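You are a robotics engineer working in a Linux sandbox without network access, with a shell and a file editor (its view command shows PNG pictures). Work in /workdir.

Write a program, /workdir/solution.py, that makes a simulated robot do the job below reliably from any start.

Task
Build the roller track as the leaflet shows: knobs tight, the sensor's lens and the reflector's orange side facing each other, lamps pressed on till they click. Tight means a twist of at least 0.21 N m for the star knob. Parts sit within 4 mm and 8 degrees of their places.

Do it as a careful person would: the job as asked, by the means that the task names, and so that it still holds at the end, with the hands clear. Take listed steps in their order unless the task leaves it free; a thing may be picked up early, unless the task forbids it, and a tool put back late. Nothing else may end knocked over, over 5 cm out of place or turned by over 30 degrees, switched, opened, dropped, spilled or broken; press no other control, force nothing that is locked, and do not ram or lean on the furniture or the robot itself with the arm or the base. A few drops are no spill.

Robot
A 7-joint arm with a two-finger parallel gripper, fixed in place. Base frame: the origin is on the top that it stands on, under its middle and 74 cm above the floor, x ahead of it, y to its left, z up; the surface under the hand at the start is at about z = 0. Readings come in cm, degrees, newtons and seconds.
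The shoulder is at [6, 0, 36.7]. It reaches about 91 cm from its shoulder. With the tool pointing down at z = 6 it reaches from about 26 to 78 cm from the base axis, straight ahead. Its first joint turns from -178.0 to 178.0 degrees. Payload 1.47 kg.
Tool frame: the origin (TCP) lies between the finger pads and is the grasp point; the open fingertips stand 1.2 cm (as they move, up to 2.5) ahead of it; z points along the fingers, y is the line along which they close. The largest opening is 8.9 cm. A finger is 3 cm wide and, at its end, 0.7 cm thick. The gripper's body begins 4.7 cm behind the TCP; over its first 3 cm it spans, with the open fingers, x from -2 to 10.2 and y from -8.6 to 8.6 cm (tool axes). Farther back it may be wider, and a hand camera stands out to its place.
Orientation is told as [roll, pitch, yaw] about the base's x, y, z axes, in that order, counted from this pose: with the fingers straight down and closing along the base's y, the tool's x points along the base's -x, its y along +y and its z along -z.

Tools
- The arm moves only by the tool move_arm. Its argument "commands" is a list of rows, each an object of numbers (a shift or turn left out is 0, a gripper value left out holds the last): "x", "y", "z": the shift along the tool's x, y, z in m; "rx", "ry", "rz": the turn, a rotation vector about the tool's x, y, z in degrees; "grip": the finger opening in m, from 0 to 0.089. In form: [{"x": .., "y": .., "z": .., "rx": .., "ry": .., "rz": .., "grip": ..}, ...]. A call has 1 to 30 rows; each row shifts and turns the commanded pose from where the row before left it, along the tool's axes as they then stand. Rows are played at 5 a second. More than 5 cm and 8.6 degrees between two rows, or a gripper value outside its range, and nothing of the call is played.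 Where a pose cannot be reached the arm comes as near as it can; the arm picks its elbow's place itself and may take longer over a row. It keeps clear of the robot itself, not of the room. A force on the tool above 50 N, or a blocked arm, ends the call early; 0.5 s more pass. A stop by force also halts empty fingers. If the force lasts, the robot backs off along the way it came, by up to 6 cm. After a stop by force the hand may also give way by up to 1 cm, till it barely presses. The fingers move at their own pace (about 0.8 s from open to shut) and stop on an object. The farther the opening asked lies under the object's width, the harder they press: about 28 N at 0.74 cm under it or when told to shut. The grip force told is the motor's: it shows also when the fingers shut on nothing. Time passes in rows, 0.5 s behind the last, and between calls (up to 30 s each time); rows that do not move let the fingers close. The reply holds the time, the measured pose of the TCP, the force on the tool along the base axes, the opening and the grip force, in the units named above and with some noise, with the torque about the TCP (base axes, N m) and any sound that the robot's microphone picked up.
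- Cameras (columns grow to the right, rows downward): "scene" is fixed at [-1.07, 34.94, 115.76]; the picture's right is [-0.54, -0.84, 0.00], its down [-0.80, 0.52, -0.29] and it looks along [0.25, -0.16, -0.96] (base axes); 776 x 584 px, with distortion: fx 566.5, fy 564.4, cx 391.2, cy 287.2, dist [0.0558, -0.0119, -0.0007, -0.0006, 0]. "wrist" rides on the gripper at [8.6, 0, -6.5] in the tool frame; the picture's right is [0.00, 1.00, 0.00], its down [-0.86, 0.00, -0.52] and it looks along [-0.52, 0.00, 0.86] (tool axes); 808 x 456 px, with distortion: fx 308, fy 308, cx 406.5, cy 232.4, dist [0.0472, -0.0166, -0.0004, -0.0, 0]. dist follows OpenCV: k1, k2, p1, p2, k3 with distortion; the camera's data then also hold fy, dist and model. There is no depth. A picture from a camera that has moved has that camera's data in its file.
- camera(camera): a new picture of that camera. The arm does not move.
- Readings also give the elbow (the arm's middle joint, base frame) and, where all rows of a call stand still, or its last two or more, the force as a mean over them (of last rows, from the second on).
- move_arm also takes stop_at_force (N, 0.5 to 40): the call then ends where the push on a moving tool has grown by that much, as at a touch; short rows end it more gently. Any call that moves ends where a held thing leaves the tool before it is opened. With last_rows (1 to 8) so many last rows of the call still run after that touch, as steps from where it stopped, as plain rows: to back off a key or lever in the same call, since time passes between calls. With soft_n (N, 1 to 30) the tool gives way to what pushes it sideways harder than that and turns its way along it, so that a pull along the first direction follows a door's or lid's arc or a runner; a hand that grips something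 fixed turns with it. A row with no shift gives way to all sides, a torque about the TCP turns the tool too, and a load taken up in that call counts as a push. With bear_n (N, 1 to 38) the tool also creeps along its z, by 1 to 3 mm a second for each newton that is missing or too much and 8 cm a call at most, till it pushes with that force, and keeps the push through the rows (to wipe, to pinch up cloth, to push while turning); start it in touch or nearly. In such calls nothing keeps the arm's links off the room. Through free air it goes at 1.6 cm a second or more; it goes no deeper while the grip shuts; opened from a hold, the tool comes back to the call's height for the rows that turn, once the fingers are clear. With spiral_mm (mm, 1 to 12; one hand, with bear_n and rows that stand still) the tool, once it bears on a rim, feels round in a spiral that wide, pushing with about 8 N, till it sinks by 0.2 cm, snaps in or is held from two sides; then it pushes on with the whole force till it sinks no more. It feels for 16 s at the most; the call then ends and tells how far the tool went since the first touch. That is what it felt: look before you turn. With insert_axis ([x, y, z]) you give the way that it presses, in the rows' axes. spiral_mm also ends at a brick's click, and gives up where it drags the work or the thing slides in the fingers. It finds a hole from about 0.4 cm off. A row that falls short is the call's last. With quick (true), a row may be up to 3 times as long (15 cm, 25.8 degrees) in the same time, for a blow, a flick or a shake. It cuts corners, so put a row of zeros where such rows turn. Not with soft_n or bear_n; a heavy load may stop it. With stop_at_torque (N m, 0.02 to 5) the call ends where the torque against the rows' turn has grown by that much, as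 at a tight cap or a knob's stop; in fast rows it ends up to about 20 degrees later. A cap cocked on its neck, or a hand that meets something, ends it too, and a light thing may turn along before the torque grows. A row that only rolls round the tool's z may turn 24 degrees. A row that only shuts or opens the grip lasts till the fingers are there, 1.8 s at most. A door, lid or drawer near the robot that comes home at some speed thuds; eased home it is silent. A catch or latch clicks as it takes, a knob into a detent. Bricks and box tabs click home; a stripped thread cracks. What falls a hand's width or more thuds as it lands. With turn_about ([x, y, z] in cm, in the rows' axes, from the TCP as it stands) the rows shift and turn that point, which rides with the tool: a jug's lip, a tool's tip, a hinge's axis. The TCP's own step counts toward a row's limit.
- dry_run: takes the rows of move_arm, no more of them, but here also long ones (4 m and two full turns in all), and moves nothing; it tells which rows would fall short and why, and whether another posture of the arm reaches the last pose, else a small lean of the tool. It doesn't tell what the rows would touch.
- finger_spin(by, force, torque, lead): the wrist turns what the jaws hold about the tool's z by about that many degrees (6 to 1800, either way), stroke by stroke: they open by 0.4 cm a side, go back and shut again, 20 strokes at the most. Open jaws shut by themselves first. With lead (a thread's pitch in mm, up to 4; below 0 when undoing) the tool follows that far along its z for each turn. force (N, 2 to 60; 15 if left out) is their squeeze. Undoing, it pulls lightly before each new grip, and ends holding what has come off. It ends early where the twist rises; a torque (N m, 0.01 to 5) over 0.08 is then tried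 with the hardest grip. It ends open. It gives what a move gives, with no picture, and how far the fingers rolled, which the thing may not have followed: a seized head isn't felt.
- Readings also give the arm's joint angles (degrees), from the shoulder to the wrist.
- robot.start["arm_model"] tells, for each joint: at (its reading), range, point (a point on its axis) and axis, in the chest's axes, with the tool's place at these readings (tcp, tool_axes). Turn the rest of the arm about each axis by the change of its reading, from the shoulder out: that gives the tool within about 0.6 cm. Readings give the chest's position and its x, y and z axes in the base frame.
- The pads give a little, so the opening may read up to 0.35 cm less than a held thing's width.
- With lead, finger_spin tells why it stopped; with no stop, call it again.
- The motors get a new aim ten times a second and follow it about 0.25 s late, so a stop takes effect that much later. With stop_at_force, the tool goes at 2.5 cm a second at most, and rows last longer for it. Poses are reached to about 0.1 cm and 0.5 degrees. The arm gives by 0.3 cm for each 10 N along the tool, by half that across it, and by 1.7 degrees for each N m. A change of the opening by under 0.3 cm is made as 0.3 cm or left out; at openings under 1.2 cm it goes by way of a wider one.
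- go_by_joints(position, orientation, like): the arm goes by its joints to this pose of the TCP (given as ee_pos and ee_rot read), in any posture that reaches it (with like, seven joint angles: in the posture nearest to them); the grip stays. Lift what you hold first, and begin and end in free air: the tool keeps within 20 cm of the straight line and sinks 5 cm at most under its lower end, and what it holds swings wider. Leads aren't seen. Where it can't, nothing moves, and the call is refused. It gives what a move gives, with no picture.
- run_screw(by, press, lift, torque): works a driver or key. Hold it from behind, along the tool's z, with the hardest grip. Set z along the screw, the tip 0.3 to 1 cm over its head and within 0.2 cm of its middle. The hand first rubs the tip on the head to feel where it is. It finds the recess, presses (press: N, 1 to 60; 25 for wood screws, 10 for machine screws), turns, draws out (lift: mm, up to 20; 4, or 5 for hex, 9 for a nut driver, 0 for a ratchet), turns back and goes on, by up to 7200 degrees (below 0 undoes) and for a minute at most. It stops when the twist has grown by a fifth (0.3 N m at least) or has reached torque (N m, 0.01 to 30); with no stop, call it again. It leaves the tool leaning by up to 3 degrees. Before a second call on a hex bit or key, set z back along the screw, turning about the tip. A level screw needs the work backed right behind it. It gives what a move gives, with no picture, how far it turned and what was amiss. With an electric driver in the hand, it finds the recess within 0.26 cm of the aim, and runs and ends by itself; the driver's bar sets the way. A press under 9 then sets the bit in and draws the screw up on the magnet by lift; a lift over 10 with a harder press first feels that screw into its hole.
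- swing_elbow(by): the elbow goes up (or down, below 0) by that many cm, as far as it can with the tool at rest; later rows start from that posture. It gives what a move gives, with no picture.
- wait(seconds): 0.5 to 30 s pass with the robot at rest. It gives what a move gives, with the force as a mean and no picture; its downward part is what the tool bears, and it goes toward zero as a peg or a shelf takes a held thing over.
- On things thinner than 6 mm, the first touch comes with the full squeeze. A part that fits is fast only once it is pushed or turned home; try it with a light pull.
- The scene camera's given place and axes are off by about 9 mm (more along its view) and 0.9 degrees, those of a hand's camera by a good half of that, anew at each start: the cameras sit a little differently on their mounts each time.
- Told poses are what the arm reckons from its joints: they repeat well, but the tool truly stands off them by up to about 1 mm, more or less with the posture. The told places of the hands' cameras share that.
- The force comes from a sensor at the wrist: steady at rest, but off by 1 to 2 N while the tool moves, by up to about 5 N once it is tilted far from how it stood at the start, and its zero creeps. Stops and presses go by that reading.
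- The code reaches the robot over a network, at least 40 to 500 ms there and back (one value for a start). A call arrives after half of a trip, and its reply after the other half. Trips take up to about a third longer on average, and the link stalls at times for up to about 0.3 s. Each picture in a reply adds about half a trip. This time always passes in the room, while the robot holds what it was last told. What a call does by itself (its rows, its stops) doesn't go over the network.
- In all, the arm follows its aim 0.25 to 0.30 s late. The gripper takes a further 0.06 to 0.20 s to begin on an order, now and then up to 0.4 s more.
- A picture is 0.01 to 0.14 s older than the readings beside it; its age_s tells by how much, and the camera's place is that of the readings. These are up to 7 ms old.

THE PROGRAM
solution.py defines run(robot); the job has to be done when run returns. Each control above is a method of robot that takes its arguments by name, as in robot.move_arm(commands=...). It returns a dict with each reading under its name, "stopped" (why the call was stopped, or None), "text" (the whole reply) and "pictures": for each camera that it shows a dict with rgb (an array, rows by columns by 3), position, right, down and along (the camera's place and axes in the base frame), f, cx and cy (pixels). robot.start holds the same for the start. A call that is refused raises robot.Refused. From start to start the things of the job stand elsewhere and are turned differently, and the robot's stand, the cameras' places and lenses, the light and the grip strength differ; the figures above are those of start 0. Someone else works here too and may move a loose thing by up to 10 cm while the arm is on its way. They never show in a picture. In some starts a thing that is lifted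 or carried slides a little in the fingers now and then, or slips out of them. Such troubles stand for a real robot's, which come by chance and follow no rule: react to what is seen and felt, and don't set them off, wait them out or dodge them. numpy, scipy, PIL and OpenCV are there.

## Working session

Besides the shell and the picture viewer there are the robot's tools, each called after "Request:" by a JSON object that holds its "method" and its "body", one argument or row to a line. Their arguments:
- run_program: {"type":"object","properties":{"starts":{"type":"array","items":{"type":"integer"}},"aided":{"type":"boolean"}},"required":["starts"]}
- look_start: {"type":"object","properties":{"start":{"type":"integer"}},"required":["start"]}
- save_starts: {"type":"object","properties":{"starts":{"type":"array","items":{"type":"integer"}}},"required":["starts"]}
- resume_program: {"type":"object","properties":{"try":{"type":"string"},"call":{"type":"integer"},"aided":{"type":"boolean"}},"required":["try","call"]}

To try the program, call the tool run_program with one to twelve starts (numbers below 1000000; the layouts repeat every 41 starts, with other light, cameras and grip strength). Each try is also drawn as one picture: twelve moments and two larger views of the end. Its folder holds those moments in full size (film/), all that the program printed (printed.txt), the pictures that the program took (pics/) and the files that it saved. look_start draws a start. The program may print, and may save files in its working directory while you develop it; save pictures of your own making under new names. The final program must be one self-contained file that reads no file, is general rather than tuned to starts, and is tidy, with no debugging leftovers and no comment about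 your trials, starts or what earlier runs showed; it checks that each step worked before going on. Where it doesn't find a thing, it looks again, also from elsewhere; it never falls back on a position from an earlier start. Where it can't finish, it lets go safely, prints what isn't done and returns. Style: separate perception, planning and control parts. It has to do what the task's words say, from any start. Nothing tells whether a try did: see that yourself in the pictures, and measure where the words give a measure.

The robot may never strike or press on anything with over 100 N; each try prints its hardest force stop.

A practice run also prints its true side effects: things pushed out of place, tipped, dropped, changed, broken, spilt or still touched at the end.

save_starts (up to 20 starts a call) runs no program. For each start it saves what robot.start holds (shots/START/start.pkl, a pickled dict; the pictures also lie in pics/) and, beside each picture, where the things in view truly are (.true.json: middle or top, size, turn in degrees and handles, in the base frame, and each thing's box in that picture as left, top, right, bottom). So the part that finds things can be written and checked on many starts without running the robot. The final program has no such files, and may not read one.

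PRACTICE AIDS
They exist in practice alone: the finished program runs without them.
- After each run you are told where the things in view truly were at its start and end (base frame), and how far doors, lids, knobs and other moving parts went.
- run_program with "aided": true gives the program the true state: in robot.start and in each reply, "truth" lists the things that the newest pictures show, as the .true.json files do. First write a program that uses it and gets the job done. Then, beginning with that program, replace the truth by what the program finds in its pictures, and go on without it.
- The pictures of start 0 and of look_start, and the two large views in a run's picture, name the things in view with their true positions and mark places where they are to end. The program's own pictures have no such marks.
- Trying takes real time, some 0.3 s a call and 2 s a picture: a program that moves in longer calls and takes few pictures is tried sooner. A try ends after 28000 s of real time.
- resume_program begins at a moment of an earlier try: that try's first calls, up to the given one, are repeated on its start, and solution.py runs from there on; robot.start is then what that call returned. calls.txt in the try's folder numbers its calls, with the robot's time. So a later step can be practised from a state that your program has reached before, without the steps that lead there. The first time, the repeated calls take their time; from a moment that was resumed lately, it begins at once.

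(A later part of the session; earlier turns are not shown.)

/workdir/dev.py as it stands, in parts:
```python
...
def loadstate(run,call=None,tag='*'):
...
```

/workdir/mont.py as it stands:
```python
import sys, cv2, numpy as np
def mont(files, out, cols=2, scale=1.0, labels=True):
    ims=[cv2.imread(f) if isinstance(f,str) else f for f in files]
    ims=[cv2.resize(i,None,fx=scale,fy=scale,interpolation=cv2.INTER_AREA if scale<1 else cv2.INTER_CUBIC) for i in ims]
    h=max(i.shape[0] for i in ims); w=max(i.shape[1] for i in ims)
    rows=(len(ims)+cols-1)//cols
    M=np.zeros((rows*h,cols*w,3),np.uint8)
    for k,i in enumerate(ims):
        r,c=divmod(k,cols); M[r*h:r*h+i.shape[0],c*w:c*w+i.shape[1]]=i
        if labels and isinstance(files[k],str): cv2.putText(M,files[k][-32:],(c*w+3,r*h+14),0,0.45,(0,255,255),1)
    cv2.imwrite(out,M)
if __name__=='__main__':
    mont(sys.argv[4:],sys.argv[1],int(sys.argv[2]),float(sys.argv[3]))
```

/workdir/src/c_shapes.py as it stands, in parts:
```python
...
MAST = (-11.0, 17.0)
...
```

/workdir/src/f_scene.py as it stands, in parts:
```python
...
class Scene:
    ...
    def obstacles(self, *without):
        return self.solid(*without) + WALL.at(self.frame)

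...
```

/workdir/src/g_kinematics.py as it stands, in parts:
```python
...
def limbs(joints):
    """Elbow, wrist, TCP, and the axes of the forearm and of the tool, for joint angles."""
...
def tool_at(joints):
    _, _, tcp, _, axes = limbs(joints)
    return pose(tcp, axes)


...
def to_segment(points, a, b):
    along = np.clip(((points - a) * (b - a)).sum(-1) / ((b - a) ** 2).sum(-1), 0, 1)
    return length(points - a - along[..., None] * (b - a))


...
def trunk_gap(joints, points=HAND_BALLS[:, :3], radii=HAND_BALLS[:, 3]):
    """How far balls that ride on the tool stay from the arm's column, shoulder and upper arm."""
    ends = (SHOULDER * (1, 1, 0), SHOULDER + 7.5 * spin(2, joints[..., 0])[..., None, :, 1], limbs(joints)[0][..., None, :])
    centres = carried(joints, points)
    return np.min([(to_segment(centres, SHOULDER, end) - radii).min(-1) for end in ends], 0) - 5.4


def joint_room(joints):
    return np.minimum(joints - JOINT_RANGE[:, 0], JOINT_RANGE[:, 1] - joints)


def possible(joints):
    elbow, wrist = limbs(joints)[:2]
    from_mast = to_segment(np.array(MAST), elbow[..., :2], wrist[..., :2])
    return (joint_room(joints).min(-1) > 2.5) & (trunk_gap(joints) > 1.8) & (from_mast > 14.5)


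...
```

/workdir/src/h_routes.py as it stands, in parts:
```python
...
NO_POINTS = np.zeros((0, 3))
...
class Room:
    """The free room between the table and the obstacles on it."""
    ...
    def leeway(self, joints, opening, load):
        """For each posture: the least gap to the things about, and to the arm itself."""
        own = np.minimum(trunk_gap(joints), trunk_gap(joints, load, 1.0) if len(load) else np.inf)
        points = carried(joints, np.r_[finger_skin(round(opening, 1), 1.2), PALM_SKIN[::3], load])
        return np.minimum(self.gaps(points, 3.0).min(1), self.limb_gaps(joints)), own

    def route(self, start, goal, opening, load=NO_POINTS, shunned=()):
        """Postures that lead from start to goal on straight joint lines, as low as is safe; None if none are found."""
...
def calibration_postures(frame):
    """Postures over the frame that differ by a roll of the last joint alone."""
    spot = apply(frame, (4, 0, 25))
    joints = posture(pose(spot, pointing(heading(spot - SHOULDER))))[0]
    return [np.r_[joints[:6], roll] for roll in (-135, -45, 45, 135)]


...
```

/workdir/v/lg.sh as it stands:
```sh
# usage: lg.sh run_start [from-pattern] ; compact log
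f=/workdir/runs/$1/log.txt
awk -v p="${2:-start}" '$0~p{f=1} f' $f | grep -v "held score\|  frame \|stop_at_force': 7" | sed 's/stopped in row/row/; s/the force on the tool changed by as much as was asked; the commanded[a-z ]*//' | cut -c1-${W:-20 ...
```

Request:
{"method": "run_program", "body": {
  "starts": [5,16,24,23,19,21,26,27],
  "aided": true
}}

```text
start 5: the program ran to its end; ended at 2793 s after 854 calls; force stops 0; side effects: none; picture: runs/033_start5/film.png
truly, at the start (base frame, cm): steel roller middle [25.5, 50.1, 1.2], turned 0.0 degrees; steel roller middle [33.4, 49.8, 2.4], turned 2.0 degrees; steel roller middle [41.8, 50.2, 2.4], turned 2.0 degrees; steel roller middle [37.7, 36.3, 1.2], turned 85.0 degrees; steel roller middle [54.4, 50.7, 2.4], turned 2.0 degrees; steel roller middle [58.6, 50.9, 2.4], turned 2.0 degrees; brake roller middle [37.6, 50.0, 2.4], turned 2.0 degrees; brake roller middle [50.2, 50.6, 2.4], turned 2.0 degrees; end stop middle [62.0, 51.1, 4.3], turned 2.0 degrees; guide rail middle [49.3, 13.4, 1.2], turned 92.0 degrees; guide rail middle [35.5, -17.9, 1.2], turned 0.0 degrees; parcel sensor middle [32.2, -4.3, 4.0], turned 4.0 degrees; reflector middle [55.7, -23.4, 4.0], turned 103.0 degrees; star knob middle [13.9, -31.2, 1.5], turned 40.0 degrees; star knob middle [43.1, -12.2, 1.5], turned 4.0 degrees; star knob middle [26.7, 5.8, 1.5], turned -106.0 degrees
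truly, at the end (base frame, cm): steel roller middle [32.6, 22.7, 5.3], turned -90.0 degrees; steel roller middle [32.5, 27.2, 5.3], turned -90.0 degrees; steel roller middle [32.5, 18.1, 5.3], turned -90.0 degrees; steel roller middle [32.5, 31.8, 5.3], turned 90.0 degrees; steel roller middle [32.5, 13.4, 5.3], turned -90.0 degrees; steel roller middle [32.6, 8.9, 5.3], turned -90.0 degrees; brake roller middle [32.5, 4.2, 5.3], turned -90.0 degrees; brake roller middle [32.6, -0.3, 5.3], turned -90.0 degrees; end stop middle [61.4, 33.9, 0.2], turned -144.0 degrees; guide rail middle [42.0, 15.7, 7.4], turned 90.0 degrees; guide rail middle [23.0, 15.7, 7.4], turned -90.0 degrees; parcel sensor middle [20.0, 10.1, 8.2], turned 90.0 degrees; reflector middle [45.1, 10.1, 8.2], turned -90.0 degrees; star knob middle [22.5, 2.2, 8.4], turned -132.0 degrees; star knob middle [42.5, 29.2, 8.4], turned 19.0 degrees; star knob middle [22.5, 29.2, 8.4], turned 9.0 degrees
Looking again: the end stop slipped out of the fingers.
Looking again: the guide rail is not where it was.
Looking again: the star knob slipped out of the fingers.
Looking again: the star knob slipped out of the fingers.
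The roller track is built.

start 16: the program ran to its end; ended at 2479 s after 997 calls; force stops 2, the hardest at 50 N; side effects: none; picture: runs/033_start16/film.png
truly, at the start (base frame, cm): steel roller middle [22.0, 44.8, 2.4], turned 0.0 degrees; steel roller middle [34.6, 44.8, 2.4], turned 0.0 degrees; steel roller middle [38.8, 44.9, 2.4], turned 0.0 degrees; steel roller middle [47.2, 44.9, 2.4], turned 0.0 degrees; steel roller middle [39.0, 31.4, 1.2], turned 96.0 degrees; brake roller middle [30.4, 44.8, 2.4], turned 0.0 degrees; brake roller middle [43.0, 44.9, 2.4], turned 0.0 degrees; end stop middle [54.8, 44.9, 4.3], turned 0.0 degrees; guide rail middle [35.1, -16.0, 1.2], turned -2.0 degrees; guide rail middle [30.4, -23.4, 1.2], turned 2.0 degrees; parcel sensor middle [36.9, -10.6, 4.0], turned 30.0 degrees; reflector middle [43.5, -32.6, 5.2], turned -48.0 degrees; star knob middle [16.2, -36.7, 1.5], turned 75.0 degrees; star knob middle [26.8, -44.8, 1.5], turned 13.0 degrees; star knob middle [34.4, 0.5, 1.5], turned 104.0 degrees; star knob middle [52.0, -31.7, 1.5], turned 105.0 degrees
truly, at the end (base frame, cm): steel roller middle [32.5, 13.1, 5.3], turned -90.0 degrees; steel roller middle [32.6, 17.6, 5.3], turned -90.0 degrees; steel roller middle [32.5, 22.2, 5.3], turned -90.0 degrees; steel roller middle [32.6, 8.4, 5.3], turned -90.0 degrees; steel roller middle [32.6, 3.7, 5.3], turned 90.0 degrees; steel roller middle [32.5, 26.8, 5.3], turned -90.0 degrees; brake roller middle [32.6, -0.7, 5.3], turned -90.0 degrees; brake roller middle [32.5, -5.4, 5.3], turned -90.0 degrees; end stop middle [54.6, 44.5, 3.0], turned 3.0 degrees; guide rail middle [42.1, 10.7, 7.4], turned 90.0 degrees; guide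 rail middle [23.1, 10.7, 7.4], turned -90.0 degrees; parcel sensor middle [19.9, 5.0, 8.2], turned 90.0 degrees; reflector middle [45.0, 5.0, 8.2], turned -90.0 degrees; star knob middle [22.5, 24.2, 8.4], turned 133.0 degrees; star knob middle [22.5, -2.8, 8.4], turned -27.0 degrees; star knob middle [42.5, 24.2, 8.4], turned 12.0 degrees
Looking again: the steel roller slipped out of the fingers.
Looking again: the end stop slipped out of the fingers.
Looking again: the fingers did not close on the end stop.
Looking again: the fingers did not close on the end stop.
Looking again: the end stop does not sit as it should.
Looking again: the end stop slipped out of the fingers.
Looking again: the fingers did not close on the end stop.
Looking again: the fingers did not close on the end stop.
Looking again: the fingers did not close on the end stop.
Looking again: the fingers did not close on the end stop.
Looking again: the fingers did not close on the end stop.
Looking again: the fingers did not close on the end stop.
Looking again: the fingers did not close on the end stop.
Looking again: the guide rail is not where it was.
Looking again: the star knob slipped out of the fingers.
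The roller track is built.

start 24: the program ran to its end; ended at 1749 s after 608 calls; force stops 0; side effects: none; picture: runs/033_start24/film.png
truly, at the start (base frame, cm): steel roller middle [2.6, 38.0, 1.7], turned -86.0 degrees; steel roller middle [14.2, 40.9, 2.4], turned 6.0 degrees; steel roller middle [22.6, 41.7, 2.4], turned 6.0 degrees; steel roller middle [26.7, 42.1, 2.4], turned 6.0 degrees; steel roller middle [35.1, 42.9, 2.4], turned 6.0 degrees; steel roller middle [39.3, 43.3, 2.4], turned 6.0 degrees; brake roller middle [18.4, 41.3, 2.4], turned 6.0 degrees; brake roller middle [50.9, 43.3, 1.2], turned 62.0 degrees; end stop middle [42.7, 43.6, 4.3], turned 6.0 degrees; guide rail middle [35.5, -16.7, 1.2], turned 0.0 degrees; guide rail middle [35.1, -22.1, 1.2], turned 0.0 degrees; parcel sensor middle [42.0, -28.1, 5.2], turned 158.0 degrees; star knob middle [13.4, -34.9, 1.5], turned -79.0 degrees; star knob middle [55.0, -34.8, 1.5], turned 27.0 degrees; star knob middle [46.0, -11.8, 1.5], turned 179.0 degrees; star knob middle [52.1, -29.6, 1.5], turned -161.0 degrees
truly, at the end (base frame, cm): steel roller middle [32.4, 3.8, 5.3], turned -90.0 degrees; steel roller middle [32.6, 8.4, 5.3], turned -90.0 degrees; steel roller middle [32.4, 22.2, 5.3], turned -90.0 degrees; steel roller middle [32.4, 26.8, 5.3], turned -90.0 degrees; steel roller middle [32.5, 17.6, 5.3], turned -90.0 degrees; steel roller middle [32.5, 13.0, 5.3], turned -90.0 degrees; brake roller middle [32.6, -0.8, 5.3], turned -90.0 degrees; brake roller middle [32.4, -5.3, 5.3], turned 90.0 degrees; end stop middle [32.4, -9.5, 6.5], turned -90.0 degrees; guide rail middle [42.0, 10.6, 7.4], turned 90.0 degrees; guide rail middle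 [23.0, 10.7, 7.4], turned -90.0 degrees; parcel sensor middle [20.0, 5.1, 8.2], turned 90.0 degrees; reflector middle [45.0, 5.0, 8.2], turned -89.0 degrees; star knob middle [22.5, 24.2, 8.4], turned -115.0 degrees; star knob middle [22.5, -2.8, 8.4], turned -58.0 degrees; star knob middle [42.5, 24.2, 8.4], turned -142.0 degrees
Looking again: the guide rail slipped out of the fingers.
The roller track is built.

start 23: the program ran to its end; ended at 2359 s after 916 calls; force stops 0; side effects: none; picture: runs/033_start23/film.png
truly, at the start (base frame, cm): steel roller middle [-4.3, 40.1, 1.3], turned -35.0 degrees; steel roller middle [14.5, 41.6, 2.4], turned -2.0 degrees; steel roller middle [22.9, 41.3, 2.4], turned -2.0 degrees; steel roller middle [27.1, 41.2, 2.4], turned -2.0 degrees; steel roller middle [35.5, 41.0, 2.4], turned -2.0 degrees; steel roller middle [61.7, 34.3, 1.2], turned 56.0 degrees; brake roller middle [18.7, 41.4, 2.4], turned -2.0 degrees; brake roller middle [31.3, 41.1, 2.4], turned -2.0 degrees; end stop middle [43.1, 40.8, 4.3], turned -2.0 degrees; guide rail middle [30.3, -19.8, 1.2], turned 4.0 degrees; guide rail middle [31.1, -50.4, 1.2], turned 1.0 degrees; parcel sensor middle [15.4, -39.4, 4.0], turned -32.0 degrees; reflector middle [26.6, -28.3, 1.6], turned -90.0 degrees; star knob middle [33.5, -26.4, 1.5], turned 23.0 degrees; star knob middle [27.1, -3.8, 1.5], turned -68.0 degrees; star knob middle [15.5, -34.0, 1.5], turned 91.0 degrees
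truly, at the end (base frame, cm): steel roller middle [32.4, -1.1, 5.3], turned -90.0 degrees; steel roller middle [32.5, 7.9, 5.3], turned -90.0 degrees; steel roller middle [32.5, 12.5, 5.3], turned -90.0 degrees; steel roller middle [32.5, 17.2, 5.3], turned -90.0 degrees; steel roller middle [32.4, 21.8, 5.3], turned -90.0 degrees; steel roller middle [32.5, 3.4, 5.3], turned 90.0 degrees; brake roller middle [32.5, -10.4, 5.3], turned -90.0 degrees; brake roller middle [32.5, -5.8, 5.3], turned -90.0 degrees; end stop middle [32.6, -14.7, 6.5], turned -90.0 degrees; guide rail middle [42.0, 5.7, 7.4], turned 90.0 degrees; guide rail middle [23.0, 5.7, 7.4], turned -90.0 degrees; parcel sensor middle [19.9, 0.0, 8.2], turned 90.0 degrees; reflector middle [26.6, -28.3, 1.6], turned -90.0 degrees; star knob middle [42.5, 19.2, 8.4], turned 133.0 degrees; star knob middle [22.5, 19.2, 8.4], turned 180.0 degrees; star knob middle [22.5, -7.8, 8.4], turned 149.0 degrees
Looking again: the guide rail slipped out of the fingers.
Looking again: the guide rail does not sit as it should.
Looking again: the reflector is not where it was.
Looking again: the reflector is not where it was.
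Looking again: the reflector is not where it was.
Looking again: the reflector is not where it was.
The roller track is built.

start 19: the program crashed; ended at 3486 s after 1309 calls; force stops 1, the hardest at 66 N; side effects: none; picture: runs/033_start19/film.png
truly, at the start (base frame, cm): steel roller middle [19.0, 43.5, 2.4], turned 0.0 degrees; steel roller middle [9.8, 45.7, 1.2], turned -147.0 degrees; steel roller middle [10.8, 27.9, 1.2], turned -90.0 degrees; steel roller middle [32.1, 17.0, 1.2], turned 54.0 degrees; steel roller middle [44.2, 43.5, 2.4], turned 0.0 degrees; steel roller middle [48.4, 43.5, 2.4], turned 0.0 degrees; brake roller middle [27.4, 43.5, 2.4], turned 0.0 degrees; brake roller middle [55.0, 45.8, 1.2], turned -6.0 degrees; end stop middle [51.8, 43.5, 4.3], turned 0.0 degrees; guide rail middle [36.9, -16.9, 1.2], turned 2.0 degrees; guide rail middle [35.5, -22.9, 1.2], turned 0.0 degrees; parcel sensor middle [27.0, -42.1, 1.0], turned -98.0 degrees; reflector middle [20.5, -40.3, 4.0], turned -166.0 degrees; star knob middle [45.2, -33.7, 2.7], turned 45.0 degrees; star knob middle [39.1, -34.1, 2.7], turned -139.0 degrees; star knob middle [52.8, -40.2, 1.5], turned -1.0 degrees
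truly, at the end (base frame, cm): steel roller middle [32.4, 13.1, 5.3], turned -90.0 degrees; steel roller middle [32.4, 3.8, 5.3], turned 90.0 degrees; steel roller middle [32.5, 22.2, 5.3], turned -90.0 degrees; steel roller middle [32.5, 26.9, 5.3], turned 90.0 degrees; steel roller middle [32.5, 17.6, 5.3], turned -90.0 degrees; steel roller middle [32.4, 8.4, 5.3], turned -90.0 degrees; brake roller middle [32.4, -0.7, 5.3], turned -90.0 degrees; brake roller middle [32.3, -5.3, 5.3], turned 90.0 degrees; end stop middle [32.5, -9.5, 6.5], turned -90.0 degrees; guide rail middle [42.1, 10.6, 7.4], turned 90.0 degrees; guide rail middle [23.0, 10.7, 7.4], turned -90.0 degrees; parcel sensor middle [27.0, -42.1, 1.0], turned -98.0 degrees; reflector middle [20.5, -40.3, 4.0], turned -166.0 degrees; star knob middle [37.2, 19.6, 7.2], turned 28.0 degrees; star knob middle [22.5, 24.2, 8.4], turned -124.0 degrees; star knob middle [42.5, 24.2, 8.4], turned -7.0 degrees
Looking again: the star knob slipped out of the fingers.
Looking again: the fingers did not close on the star knob.
Traceback (most recent call last):
  File "solution.py", line 2586, in run
    try: _run(Proxy(robot))
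         ~~~~^^^^^^^^^^^^^^
  File "solution.py", line 2512, in run
    job.build()
    ~~~~~~~~~^^
  File "solution.py", line 2489, in build
    self.attempt(self.advance, step)
    ~~~~~~~~~~~~^^^^^^^^^^^^^^^^^^^^
  File "solution.py", line 2474, in attempt
    return action(*arguments)
  File "solution.py", line 2611, in _advance
    return _adv(s,st)
  File "solution.py", line 2544, in f
    t=_time.process_time();r=o(self,*a,**k)
                             ~^^^^^^^^^^^^^
  File "solution.py", line 2447, in advance
    return self.survey()
           ~~~~~~~~~~~^^
  File "solution.py", line 2544, in f
    t=_time.process_time();r=o(self,*a,**k)
                             ~^^^^^^^^^^^^^
  File "solution.py", line 2429, in survey
    worker.take_stock(views)
    ~~~~~~~~~~~~~~~~~^^^^^^^
  File "solution.py", line 2209, in take_stock
    scene.find_furniture(views)
    ~~~~~~~~~~~~~~~~~~~~^^^^^^^
  File "solution.py", line 1186, in find_furniture
    self.rack = find_holder(RACK, 18, 9.45, laden, plot, views, self.backdrop, END_STOP)
                ~~~~~~~~~~~^^^^^^^^^^^^^^^^^^^^^^^^^^^^^^^^^^^^^^^^^^^^^^^^^^^^^^^^^^^^^
  File "solution.py", line 871, in find_holder
    place = plot.best_matches(wood, bar_template(half_x, half_y, 2.5), half_x + 8, 1, 1)[0][1]
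            ~~~~~~~~~~~~~~~~~^^^^^^^^^^^^^^^^^^^^^^^^^^^^^^^^^^^^^^^^^^^^^^^^^^^^^^^^^^^
  File "solution.py", line 821, in best_matches
    best[(np.abs(apply(inverse(place), self.cells)[..., :2]) < apart_by).all(-1)] = -np.inf
    ~~~~^^^^^^^^^^^^^^^^^^^^^^^^^^^^^^^^^^^^^^^^^^^^^^^^^^^^^^^^^^^^^^^^^^^^^^^^^
IndexError: boolean index did not match indexed array along axis 0; size of axis is 1 but size of corresponding boolean axis is 160

start 21: the program ran to its end; ended at 2150 s after 902 calls; force stops 0; side effects: none; picture: runs/033_start21/film.png
truly, at the start (base frame, cm): steel roller middle [19.0, 48.5, 2.4], turned 0.0 degrees; steel roller middle [23.2, 48.5, 2.4], turned 0.0 degrees; steel roller middle [31.6, 48.5, 2.4], turned 0.0 degrees; steel roller middle [30.5, 35.8, 1.2], turned -95.0 degrees; steel roller middle [44.2, 48.5, 2.4], turned 0.0 degrees; steel roller middle [48.4, 48.5, 2.4], turned 0.0 degrees; brake roller middle [15.1, 52.9, 1.2], turned 5.0 degrees; brake roller middle [57.2, 52.4, 1.2], turned -26.0 degrees; end stop middle [51.8, 48.5, 4.3], turned 0.0 degrees; guide rail middle [36.5, -12.8, 1.2], turned 0.0 degrees; guide rail middle [35.5, -17.9, 1.2], turned 0.0 degrees; parcel sensor middle [33.0, -28.6, 5.2], turned -176.0 degrees; reflector middle [26.5, -29.6, 5.2], turned 0.0 degrees; star knob middle [51.1, -38.2, 1.5], turned 173.0 degrees; star knob middle [52.3, -26.7, 1.5], turned 177.0 degrees; star knob middle [19.8, -36.6, 1.5], turned -11.0 degrees
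truly, at the end (base frame, cm): steel roller middle [32.5, 18.1, 5.3], turned -90.0 degrees; steel roller middle [32.7, 22.6, 5.3], turned -90.0 degrees; steel roller middle [32.6, 27.3, 5.3], turned -90.0 degrees; steel roller middle [32.6, 31.8, 5.3], turned -90.0 degrees; steel roller middle [32.6, 13.4, 5.3], turned -90.0 degrees; steel roller middle [32.6, 8.9, 5.3], turned -90.0 degrees; brake roller middle [32.4, 4.2, 5.3], turned -90.0 degrees; brake roller middle [32.5, -0.4, 5.3], turned -90.0 degrees; end stop middle [32.6, -4.6, 6.5], turned -90.0 degrees; guide rail middle [42.0, 15.6, 7.4], turned 90.0 degrees; guide rail middle [23.1, 15.7, 7.4], turned -90.0 degrees; parcel sensor middle [20.0, 10.1, 8.2], turned 90.0 degrees; reflector middle [45.1, 10.0, 8.2], turned -90.0 degrees; star knob middle [42.5, 2.2, 8.4], turned -168.0 degrees; star knob middle [42.5, 29.2, 8.4], turned -139.0 degrees; star knob middle [22.5, 29.2, 8.4], turned 133.0 degrees
Looking again: the fingers did not close on the star knob.
Looking again: the green lamp slipped out of the fingers.
Not done: red lamp.

start 26: the program ran to its end; ended at 3690 s after 293 calls; force stops 0; side effects: none; picture: runs/033_start26/film.png
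truly, at the start (base frame, cm): steel roller middle [17.0, 44.8, 1.7], turned 102.0 degrees; steel roller middle [24.2, 36.5, 1.2], turned -86.0 degrees; steel roller middle [36.3, 54.5, 2.4], turned 13.0 degrees; steel roller middle [40.4, 55.4, 2.4], turned 13.0 degrees; steel roller middle [48.5, 57.4, 2.4], turned 13.0 degrees; steel roller middle [52.6, 58.3, 2.4], turned 13.0 degrees; brake roller middle [22.3, 56.2, 2.0], turned 78.0 degrees; brake roller middle [44.5, 56.4, 2.4], turned 13.0 degrees; end stop middle [55.9, 59.1, 4.3], turned 13.0 degrees; guide rail middle [27.2, -11.9, 1.2], turned -1.0 degrees; guide rail middle [48.6, 14.6, 1.2], turned 91.0 degrees; parcel sensor middle [38.9, -27.4, 5.2], turned -47.0 degrees; star knob middle [29.3, 2.0, 1.5], turned 166.0 degrees; star knob middle [52.3, -29.1, 1.5], turned 27.0 degrees; star knob middle [38.3, 3.6, 1.5], turned -99.0 degrees; star knob middle [57.9, -10.1, 1.5], turned 156.0 degrees
truly, at the end (base frame, cm): steel roller middle [17.0, 44.8, 1.7], turned 102.0 degrees; steel roller middle [24.2, 36.5, 1.2], turned -86.0 degrees; steel roller middle [36.3, 54.5, 2.4], turned 13.0 degrees; steel roller middle [40.4, 55.4, 2.4], turned 13.0 degrees; steel roller middle [48.5, 57.4, 2.4], turned 13.0 degrees; steel roller middle [52.6, 58.3, 2.4], turned 13.0 degrees; brake roller middle [22.3, 56.2, 2.0], turned 78.0 degrees; brake roller middle [44.5, 56.4, 2.4], turned 13.0 degrees; end stop middle [55.9, 59.1, 4.3], turned 13.0 degrees; guide rail middle [27.2, -11.9, 1.2], turned -1.0 degrees; guide rail middle [-0.6, 47.1, 1.2], turned -90.0 degrees; parcel sensor middle [38.9, -27.4, 5.2], turned -47.0 degrees; star knob middle [53.7, -19.0, 1.5], turned -149.0 degrees;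 star knob middle [52.3, -29.1, 1.5], turned 27.0 degrees; star knob middle [38.3, 3.6, 1.5], turned -99.0 degrees; star knob middle [57.9, -10.1, 1.5], turned 156.0 degrees
through.
Looking again: the arm did not get through.
Looking again: the arm did not get through.
Looking again: the arm did not get through.
Looking again: the arm did not get through.
Looking again: the arm did not get through.
Looking again: the arm did not get through.
Looking again: the arm did not get through.
Looking again: the arm did not get through.
Looking again: the arm did not get through.
Looking again: the arm did not get through.
Looking again: the arm did not get through.
Looking again: the arm did not get through.
Looking again: the arm did not get through.
Looking again: the arm did not get through.
Looking again: the arm did not get through.
Looking again: the arm did not get through.
Looking again: the arm did not get through.
Looking again: the arm did not get through.
Looking again: the arm did not get through.
Looking again: the arm did not get through.
Looking again: the arm did not get through.
Looking again: the arm did not get through.
Looking again: the arm did not get through.
Looking again: the arm did not get through.
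Looking again: the arm did not get through.
Looking again: the arm did not get through.
Looking again: the arm did not get through.
Looking again: the arm did not get through.
Looking again: the arm did not get through.
Looking again: the arm did not get through.
Looking again: the arm did not get through.
Looking again: the arm did not get through.
Looking again: the arm did not get through.
Looking again: the arm did not get through.
Looking again: the arm did not get through.
Looking again: the arm did not get through.
Looking again: the arm did not get through.
Looking again: the arm did not get through.
Looking again: the arm did not get through.
Looking again: the arm did not get through.
Looking again: the arm did not get through.
Looking again: the arm did not get through.
Looking again: the arm did not get through.
Looking again: the arm did not get through.
Looking again: the arm did not get through.
Looking again: the arm did not get through.
Looking again: the arm did not get through.
Looking again: the arm did not get through.
Looking again: the arm did not get through.
Looking again: the arm did not get through.
Looking again: the arm did not get through.
Looking again: the arm did not get through.
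Looking again: the arm did not get through.
Looking again: the arm did not get through.
Looking again: the arm did not get through.
Looking again: the arm did not get through.
The roller track is built.

start 27: the program ran to its end; ended at 1959 s after 673 calls; force stops 0; side effects: none; picture: runs/033_start27/film.png
truly, at the start (base frame, cm): steel roller middle [18.3, 46.1, 2.4], turned 5.0 degrees; steel roller middle [50.6, 17.5, 1.2], turned -180.0 degrees; steel roller middle [11.1, 43.5, 1.2], turned -8.0 degrees; steel roller middle [35.1, 47.6, 2.4], turned 5.0 degrees; steel roller middle [61.2, 41.7, 1.2], turned -14.0 degrees; steel roller middle [47.6, 48.6, 2.4], turned 5.0 degrees; brake roller middle [26.7, 46.9, 2.4], turned 5.0 degrees; brake roller middle [39.3, 47.9, 2.4], turned 5.0 degrees; end stop middle [51.0, 48.9, 4.3], turned 5.0 degrees; guide rail middle [35.1, -17.5, 1.2], turned 1.0 degrees; guide rail middle [35.9, -23.9, 1.2], turned 1.0 degrees; parcel sensor middle [42.0, -44.2, 4.0], turned -135.0 degrees; reflector middle [19.7, -38.7, 5.2], turned 99.0 degrees; star knob middle [40.8, -38.1, 2.7], turned -97.0 degrees; star knob middle [51.4, -39.3, 1.5], turned 60.0 degrees; star knob middle [15.4, -33.3, 1.5], turned 74.0 degrees
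truly, at the end (base frame, cm): steel roller middle [32.6, 17.7, 5.3], turned -90.0 degrees; steel roller middle [32.6, 26.8, 5.3], turned 90.0 degrees; steel roller middle [32.6, 13.0, 5.3], turned -90.0 degrees; steel roller middle [32.6, 22.2, 5.3], turned -90.0 degrees; steel roller middle [32.5, 3.9, 5.3], turned -90.0 degrees; steel roller middle [32.5, 8.4, 5.3], turned -90.0 degrees; brake roller middle [32.5, -0.8, 5.3], turned -90.0 degrees; brake roller middle [32.5, -5.3, 5.3], turned -90.0 degrees; end stop middle [32.6, -9.6, 6.5], turned -90.0 degrees; guide rail middle [42.0, 10.8, 7.4], turned 90.0 degrees; guide rail middle [23.1, 10.8, 7.4], turned -90.0 degrees; parcel sensor middle [20.0, 5.1, 8.2], turned 90.0 degrees; reflector middle [45.1, 5.1, 8.2], turned -89.0 degrees; star knob middle [42.5, 24.2, 8.4], turned 8.0 degrees; star knob middle [42.5, -2.8, 8.4], turned -170.0 degrees; star knob middle [22.5, 24.2, 8.4], turned 12.0 degrees
The roller track is built.
```

```bash
cd /workdir; W=230 bash v/lg.sh 033_start26 | head -70
```

```text
     0 #0    start
    44 #39     search 16 views cpu 17.82 [('guide rail', [-5.3, -25.9, 1.2], 1.0, 0.9), ('guide rail', [16.1, 0.6, 1.2], 1.0, 0.84), ('brake roller', [12.0, 42.4, 2.4], 0.0, 0.65), ('brake roller', [-10.2, 42.2, 2.0], -0.0, 0.84),
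    44 #39    look_again ['end stop'] [23.49 45.16  4.29]
    75 #45     search 18 views cpu 0.82 [('end stop', [23.5, 45.1, 4.3], 1.0, 0.77)]  []
    75 #45    look_again ['sensor'] [  6.34 -41.47   5.14]
    95 #60     search 21 views cpu 2.28 [('sensor', [6.4, -41.5, 5.1], 1.0, 0.51)]  []
    95 #60   ADVANCE roller 1
    95 #60    MOVE guide rail at [16.1  0.6  1.2] -> [-33.  33.   0.] lean 0,0 cost 5.3,2.7,0.1 op 1.5,2.1 ways 4
   106 #64     refit approach guide rail score 0.93 moved [0.06 0.03] err [ 0.1   0.   -0.01]
   112 #66     grasped w 0.29
   135 #79     lowered, above 0.05
   140 #82     refit leave guide rail score 0.97 moved [0.06 0.21] err [ 0.08 -0.01 -0.01]
   140 #82   ADVANCE roller 1
   140 #82    MOVE star knob at [ -3.3 -12.    1.5] -> [ 20. -31.   1.] lean 20,0 cost 4.5,2.6,0.1 op 2.4,3.4 ways 2
   148 #86     refit approach star knob score 0.75 moved [0.02 0.14] err [-0.03  0.03 -0.02]
   155 #88     grasped w 1.56
   172 #98     lowered, above 0.23
   177 #101    refit leave star knob score 0.68 moved [0.2  0.09] err [-0.01 -0.01 -0.01]
   177 #101  ADVANCE roller 1
   177 #101   MOVE star knob at [  5.8 -10.5   1.5] -> [-33. -53.   1.] lean 30,0 cost 2.2,10.4,0.0 op 2.4,3.4 ways 2
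   185 #105    refit approach star knob score 0.62 moved [0.13 0.23] err [ 0.11 -0.08 -0.02]
   190 #106        move_arm {'stop_at_force': 10} [  4.71 -12.06   3.05] w 2.35 F [0.3, 0.7, 1.4] row 16: [] [] 
   190 #106  SETBACK the fingers did not get to the star knob [('star knob', array([  5.9, -10.5,   1.5]))]
   194 #107   look_again ['star knob'] [  5.91 -10.51   1.47]
   212 #118     REFUSED go_by_joints it found no way there; nothing moved [ 74.  17. -23. 162.  35.  -9.  -9.] [ 95.  43.  -1. 167.  96. -48.  36.] [29.  8. 13.]
   215 #120     REFUSED go_by_joints it found no way there; nothing moved [ 45.  25.  20. 162.  85. -66.   6.] [ 95.  43.  -1. 167.  96. -48.  36.] [29.  8. 13.]
   221 #122    search 5 views cpu 0.47 [('star knob', [5.8, -10.5, 1.5], 0.0, 0.74)]  []
   221 #122  ADVANCE roller 1
   221 #122   MOVE star knob at [  5.8 -10.5   1.5] -> [-33. -53.   1.] lean 36,20 cost 4.5,8.3,0.9 op 2.8,3.4 ways 2
   225 #123  SETBACK the arm did not get through []
   225 #123  ADVANCE roller 1
   225 #123   MOVE star knob at [  5.8 -10.5   1.5] -> [-33. -53.   1.] lean 0,0 cost 7.0,4.3,0.5 op 4.6,5.7 ways 2
   242 #124  SETBACK the arm did not get through []
   242 #124  ADVANCE roller 1
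   242 #124   MOVE star knob at [  5.8 -10.5   1.5] -> [-33. -53.   1.] lean 20,0 cost 7.0,5.0,0.5 op 4.6,5.7 ways 2
   258 #125  SETBACK the arm did not get through []
   258 #125  ADVANCE roller 1
   258 #125   MOVE star knob at [  5.8 -10.5   1.5] -> [-33. -53.   1.] lean 30,0 cost 2.2,15.3,0.0 op 2.4,3.4 ways 2
   276 #126  SETBACK the arm did not get through []
   276 #126  ADVANCE roller 1
   276 #126   MOVE star knob at [  5.8 -10.5   1.5] -> [-33. -53.   1.] lean 36,20 cost 4.5,13.3,0.9 op 2.8,3.4 ways 2
   294 #127  SETBACK the arm did not get through []
   294 #127  ADVANCE roller 1
   294 #127   MOVE star knob at [  5.8 -10.5   1.5] -> [-33. -53.   1.] lean 0,0 cost 7.0,9.3,0.5 op 4.6,5.7 ways 2
   311 #128  SETBACK the arm did not get through []
   311 #128  ADVANCE roller 2
   311 #128   MOVE star knob at [  5.8 -10.5   1.5] -> [-33. -53.   1.] lean 20,0 cost 7.0,10.0,0.5 op 4.6,5.7 ways 2
   326 #129  SETBACK the arm did not get through []
   326 #129  ADVANCE roller 2
   326 #129   MOVE star knob at [  5.8 -10.5   1.5] -> [-32. -53.   1.] lean 48,40 cost 4.5,10.5,3.8 op 2.4,3.4 ways 2
   345 #130  SETBACK the arm did not get through []
   345 #130  ADVANCE roller 2
   345 #130   MOVE star knob at [  5.8 -10.5   1.5] -> [-33. -53.   1.] lean 30,0 cost 2.2,20.3,0.0 op 2.4,3.4 ways 2
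   362 #131  SETBACK the arm did not get through []
   362 #131  ADVANCE roller 2
   362 #131   MOVE star knob at [  5.8 -10.5   1.5] -> [-33. -53.   1.] lean 36,20 cost 4.5,18.3,0.9 op 2.8,3.4 ways 2
   381 #132  SETBACK the arm did not get through []
   381 #132  ADVANCE roller 2
   381 #132   MOVE star knob at [  5.8 -10.5   1.5] -> [-33. -53.   1.] lean 0,0 cost 7.0,14.3,0.5 op 4.6,5.7 ways 2
   398 #133  SETBACK the arm did not get through []
   398 #133  ADVANCE roller 2
   398 #133   MOVE star knob at [  5.8 -10.5   1.5] -> [-33. -53.   1.] lean 20,0 cost 7.0,15.0,0.5 op 4.6,5.7 ways 2
   414 #134  SETBACK the arm did not get through []
   414 #134  ADVANCE roller 2
   414 #134   MOVE star knob at [  5.8 -10.5   1.5] -> [-32. -53.   1.] lean 48,40 cost 4.5,15.5,3.8 op 2.4,3.4 ways 2
   433 #135  SETBACK the arm did not get through []
   433 #135  ADVANCE roller 2
   433 #135   MOVE star knob at [  5.8 -10.5   1.5] -> [-33. -53.   1.] lean 30,0 cost 2.2,25.3,0.0 op 2.4,3.4 ways 2
   450 #136  SETBACK the arm did not get through []
   450 #136  ADVANCE roller 2
```

```bash
cd /workdir && W=260 bash v/lg.sh 033_start5 "FAULT" | head -70
```

```text
   585 #248    FAULT injected end stop lift (0, -13, 0) 15
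   596 #252  SETBACK the end stop slipped out of the fingers []
   598 #253   look_again ['end stop'] [29.07 21.23  1.99]
   618 #263    search 3 views cpu 3.5 [('end stop', [34.9, 23.2, 0.5], 0.0, 0.75)]  []
   618 #263  ADVANCE end stop
   618 #263   planned True cpu 12.17
   618 #263   MOVE SHOVE top=True end stop at [34.9 23.2  0.5] by [0.5 1.9 0. ] lean 30 cost 5.0
   642 #267    refit approach end stop score 0.63 moved [0.15 1.44] err [-0.29  0.14  0.13]
   651 #269        move_arm {'bear_n': 5, 'soft_n': 3} [36.86 28.19  2.76] w 0.0 F [-2.0, -0.3, 4.5] None [] [] lbow: [28.81, 19.09, 38.41] joints allow a turn about the tool's z of: [210.0, -170.0] chest position: [0.01, 0.02, 36.71] chest axes: [[1.0, 0.0, 0
   654 #270        move_arm {'bear_n': 5, 'soft_n': 12} [37.56 30.49  2.64] w 0.0 F [-1.5, -2.0, 4.7] None [] [] lbow: [28.29, 19.29, 32.81] joints allow a turn about the tool's z of: [200.0, -160.0] chest position: [0.01, 0.02, 36.71] chest axes: [[1.0, 0.0, 
   660 #271   look_again ['end stop'] [35.43 25.32  0.53]
   672 #278    search 2 views cpu 0.2 [('end stop', [35.9, 25.2, 0.5], 0.0, 0.7)]  []
   672 #278  ADVANCE end stop
   672 #278   planned False cpu 22.31
   672 #278  SURVEY
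   734 #305    search 12 views cpu 1.9 [('guide rail', [3.0, -31.9, 1.2], 1.0, 0.61), ('guide rail', [16.8, -0.5, 1.2], 1.0, 0.74), ('end stop', [36.0, 25.3, 0.2], 0.0, 0.78), ('green lamp', [4.3, -50.8, 2.0], 1.0, 0.87), ('sensor', [-17.9, 29.5, 4.0], 1.0, 0.
   734 #305    search 12 views cpu 0.5 []  []
   734 #305  ADVANCE end stop
   734 #305   planned True cpu 35.77
   734 #305   MOVE SHOVE top=True end stop at [36.  25.3  0.2] by [-2.9 -5.2  0. ] lean 30 cost 3.8
   781 #312    refit approach end stop score 0.71 moved [0.1  2.21] err [-0.14  0.11  0.07]
   790 #314        move_arm {'bear_n': 5, 'soft_n': 3} [35.66 25.42  2.65] w 0.0 F [-2.9, 1.0, 4.2] None [] [] lbow: [28.91, 18.91, 39.11] joints allow a turn about the tool's z of: [190.0, -190.0] chest position: [0.01, 0.02, 36.71] chest axes: [[1.0, 0.0, 0.
   796 #315        move_arm {'bear_n': 5, 'soft_n': 12} [32.75 19.75  2.67] w 0.0 F [1.3, 2.8, 5.4] None [] []  elbow: [28.1, 17.6, 46.02] joints allow a turn about the tool's z of: [210.0, -200.0] chest position: [0.01, 0.02, 36.71] chest axes: [[1.0, 0.0, 0.
   801 #316   look_again ['end stop'] [32.94 20.04  0.19]
   820 #326    search 3 views cpu 0.32 [('end stop', [33.3, 20.2, 0.2], 0.0, 0.75)]  []
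   820 #326  ADVANCE end stop
   820 #326   planned True cpu 27.77
   820 #326   MOVE SHOVE top=True end stop at [33.3 20.2  0.2] by [-1.4 -2.6  0. ] lean 15 cost 3.3
   857 #330    refit approach end stop score 0.56 moved [0.05 0.5 ] err [-0.17  0.13  0.01]
   866 #332        move_arm {'bear_n': 5, 'soft_n': 3} [34.75 25.07  2.81] w 0.0 F [-2.6, -0.4, 4.7] None [] [] elbow: [29.8, 17.57, 39.49] joints allow a turn about the tool's z of: [210.0, -170.0] chest position: [0.01, 0.02, 36.71] chest axes: [[1.0, 0.0, 0
   869 #333        move_arm {'bear_n': 5, 'soft_n': 12} [33.22 22.23  2.82] w 0.0 F [-0.4, 3.8, 5.3] None [] [] elbow: [29.5, 16.71, 44.01] joints allow a turn about the tool's z of: [220.0, -180.0] chest position: [0.01, 0.02, 36.71] chest axes: [[1.0, 0.0, 0
   874 #334   look_again ['end stop'] [31.85 17.53  0.19]
   898 #346    search 3 views cpu 5.47 [] MISSING ['end stop']
   898 #346    search 3 views cpu 1.82 [('end stop', [32.6, 18.7, 0.3], 0.07, 0.65)]  []
   898 #346  ADVANCE end stop
   898 #346   planned True cpu 28.8
   898 #346   MOVE SHOVE top=True end stop at [32.6 18.7  0.3] by [1.2 5.9 0. ] lean 15 cost 3.4
   936 #350    refit approach end stop score 0.65 moved [0.02 0.63] err [-0.19  0.1   0.1 ]
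   944 #352        move_arm {'bear_n': 5, 'soft_n': 3} [34.15 23.64  2.79] w 0.0 F [-1.5, 0.1, 4.9] None [] [] lbow: [29.89, 16.39, 43.49] joints allow a turn about the tool's z of: [240.0, -160.0] chest position: [0.01, 0.02, 36.71] chest axes: [[1.0, 0.0, 0.
   950 #353        move_arm {'bear_n': 5, 'soft_n': 12} [35.33 29.9   2.8 ] w 0.0 F [-0.6, -1.6, 3.7] None [] [] elbow: [29.12, 18.4, 33.11] joints allow a turn about the tool's z of: [210.0, -140.0] chest position: [0.01, 0.02, 36.71] chest axes: [[1.0, 0.0, 
   955 #354   look_again ['end stop'] [33.79 24.64  0.32]
   974 #363    search 3 views cpu 2.56 [('end stop', [34.0, 25.0, 0.2], -0.0, 0.67)]  []
   974 #363  ADVANCE end stop
   974 #363   planned True cpu 20.84
   974 #363   MOVE SHOVE top=True end stop at [34.  25.   0.2] by [-1.3 -2.7  0. ] lean 15 cost 2.1
  1005 #367    refit approach end stop score 0.68 moved [0.03 0.23] err [-0.12  0.05 -0.02]
  1013 #369        move_arm {'bear_n': 5, 'soft_n': 3} [33.81 25.27  2.81] w 0.0 F [-2.1, 0.2, 4.3] None [] [] elbow: [29.49, 17.81, 40.8] joints allow a turn about the tool's z of: [210.0, -170.0] chest position: [0.01, 0.02, 36.71] chest axes: [[1.0, 0.0, 0.
  1017 #370        move_arm {'bear_n': 5, 'soft_n': 12} [32.38 22.3   2.81] w 0.0 F [1.0, 2.1, 4.7] None [] [] elbow: [29.08, 16.91, 44.7] joints allow a turn about the tool's z of: [220.0, -180.0] chest position: [0.01, 0.02, 36.71] chest axes: [[1.0, 0.0, 0.
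  1022 #371   look_again ['end stop'] [32.66 22.33  0.17]
  1041 #381    search 3 views cpu 0.32 [('end stop', [32.7, 22.1, 0.2], -0.0, 0.64)]  []
  1041 #381  ADVANCE end stop
  1041 #381   planned True cpu 22.51
  1041 #381   MOVE SHOVE top=True end stop at [32.7 22.1  0.2] by [-1.4 -2.7  0. ] lean 15 cost 3.3
  1072 #385    refit approach end stop score 0.64 moved [0.07 0.49] err [-0.19  0.04  0.  ]
  1081 #387        move_arm {'bear_n': 5, 'soft_n': 3} [34.21 26.93  2.79] w 0.0 F [-2.5, -0.4, 5.6] None [] [] elbow: [29.59, 18.11, 37.9] joints allow a turn about the tool's z of: [200.0, -170.0] chest position: [0.01, 0.02, 36.71] chest axes: [[1.0, 0.0, 0
  1084 #388        move_arm {'bear_n': 5, 'soft_n': 12} [32.74 24.    2.81] w 0.0 F [0.3, 2.1, 5.6] None [] [] lbow: [29.51, 17.11, 43.11] joints allow a turn about the tool's z of: [210.0, -180.0] chest position: [0.01, 0.02, 36.71] chest axes: [[1.0, 0.0, 0.
  1089 #389   look_again ['end stop'] [31.36 19.33  0.18]
  1108 #399    search 3 views cpu 3.8 [('end stop', [31.4, 19.3, 0.2], 0.0, 0.73)]  []
  1108 #399  ADVANCE end stop
  1108 #399   planned True cpu 23.61
  1108 #399   MOVE SHOVE top=True end stop at [31.4 19.3  0.2] by [-2.8  1.2  0. ] lean 0 cost 2.8
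  1144 #403    refit approach end stop score 0.69 moved [0.07 1.14] err [-0.12  0.09  0.02]
  1152 #405        move_arm {'bear_n': 5, 'soft_n': 3} [33.38 23.94  2.82] w 0.0 F [-0.7, -0.1, 4.3] None [] []  -123.7] elbow: [31.22, 15.6, 38.9] joints allow a turn about the tool's z of: [310.0, -60.0] chest position: [0.01, 0.02, 36.71] chest axes: [[1.0,
  1156 #406        move_arm {'bear_n': 5, 'soft_n': 12} [30.15 25.25  2.83] w 0.0 F [2.1, -0.8, 5.2] None [] [] 8] elbow: [30.3, 16.2, 42.5] joints allow a turn about the tool's z of: [320.0, -60.0] chest position: [0.01, 0.02, 36.71] chest axes: [[1.0, 0.0, 0
  1161 #407   look_again ['end stop'] [28.62 20.37  0.17]
  1185 #421    search 3 views cpu 1.58 [('end stop', [28.8, 19.9, 0.2], -0.0, 0.66)]  []
  1185 #421  ADVANCE far guide rail
  1185 #421   MOVE guide rail at [16.8 -0.5  1.2] -> far guide rail lean 0,0 cost 2.2,2.0,0.6 op 1.4,2.1 ways 4
  1195 #425    refit approach guide rail score 0.95 moved [0.01 0.21] err [-0.08  0.18 -0.01]
  1202 #427    grasped w 0.28
```

```bash
cd /workdir && sed -n 104,124p runs/033_start26/calls.txt | cut -c1-250; cat > v/t3.py <<'EOF'
from dev import *
d,sc=loadstate('033_start26',123,'advance')
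q=d['joints'];print(q,tool_at(q)[:3],d['opening'])
room=Room(sc.obstacles())
print(room.leeway(q[None],2.8,NO_POINTS),possible(q[None]),trunk_gap(q),joint_room(q),limbs(q)[:2],to_segment(np.array(MAST), limbs(q)[0][:2], limbs(q)[1][:2]))
for c in (107,109,111,113,116,119,122):
    d2,_=loadstate('033_start26',c,'look');print(d2['call'],d2['joints'],trunk_gap(d2['joints']),tool_at(d2['joints'])[:3,3])
g=calibration_postures(sc.frame)[1]
t=time.time();print(room.route(q,g,2.8),time.time()-t)
EOF
./py v/t3.py
```

```text
104 185.0 s go_by_joints
105 185.1 s camera
106 190.0 s move_arm
107 194.2 s move_arm
108 195.9 s move_arm
109 198.7 s go_by_joints
110 201.6 s go_by_joints
111 201.7 s camera
112 204.8 s go_by_joints
113 204.9 s camera
114 207.4 s go_by_joints
115 207.5 s camera
116 209.7 s go_by_joints
117 209.8 s camera
118 211.8 s go_by_joints
119 213.4 s go_by_joints
120 214.8 s go_by_joints
121 221.2 s move_arm
122 221.3 s camera
123 225.2 s move_arm
124 242.4 s move_arm
[127.5  49.1 -22.6 163.7 114.3 -26.4  22.3] [[ 0.49 -0.41  0.77 28.92]
 [-0.21 -0.91 -0.35  7.68]
 [ 0.85  0.   -0.53 13.05]] 2.84
(array([-5.14]), array([7.04])) [False] 7.041866254313559 [ 47.5  68.9 152.4  11.3  60.7  68.6 152.7] (array([-7.81, 21.32, 52.22]), array([ 5.24, 15.07, 20.22])) 5.364938630274064
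105 [ -23.8   -4.6   30.4  166.6 -155.6   12.8 -100. ] 2.8710749127472113 [32.68  2.8  10.8 ]
105 [ -23.8   -4.6   30.4  166.6 -155.6   12.8 -100. ] 2.8710749127472113 [32.68  2.8  10.8 ]
111 [  32.3  -23.1  -49.7  170.3 -129.9    5.8  103.2] 6.3362719656211315 [34.42  3.15 16.5 ]
113 [ 49.5 -10.8 -53.  155.3 -16.5  32.3  85. ] 21.43970598625358 [39.66 -0.64 16.42]
115 [ 56.7  -1.8 -50.6 149.2  -3.3  32.1   2.7] 26.35779126538319 [42.68  4.04 16.44]
117 [ 54.9  -9.1 -43.3 155.5 -12.   31.9 -64.2] 21.37375146464963 [38.67  7.78 16.38]
122 [127.6  49.3 -22.5 163.6 114.3 -26.3  22.5] 7.045148724459102 [28.88  7.73 12.96]
None 13.478731155395508
```

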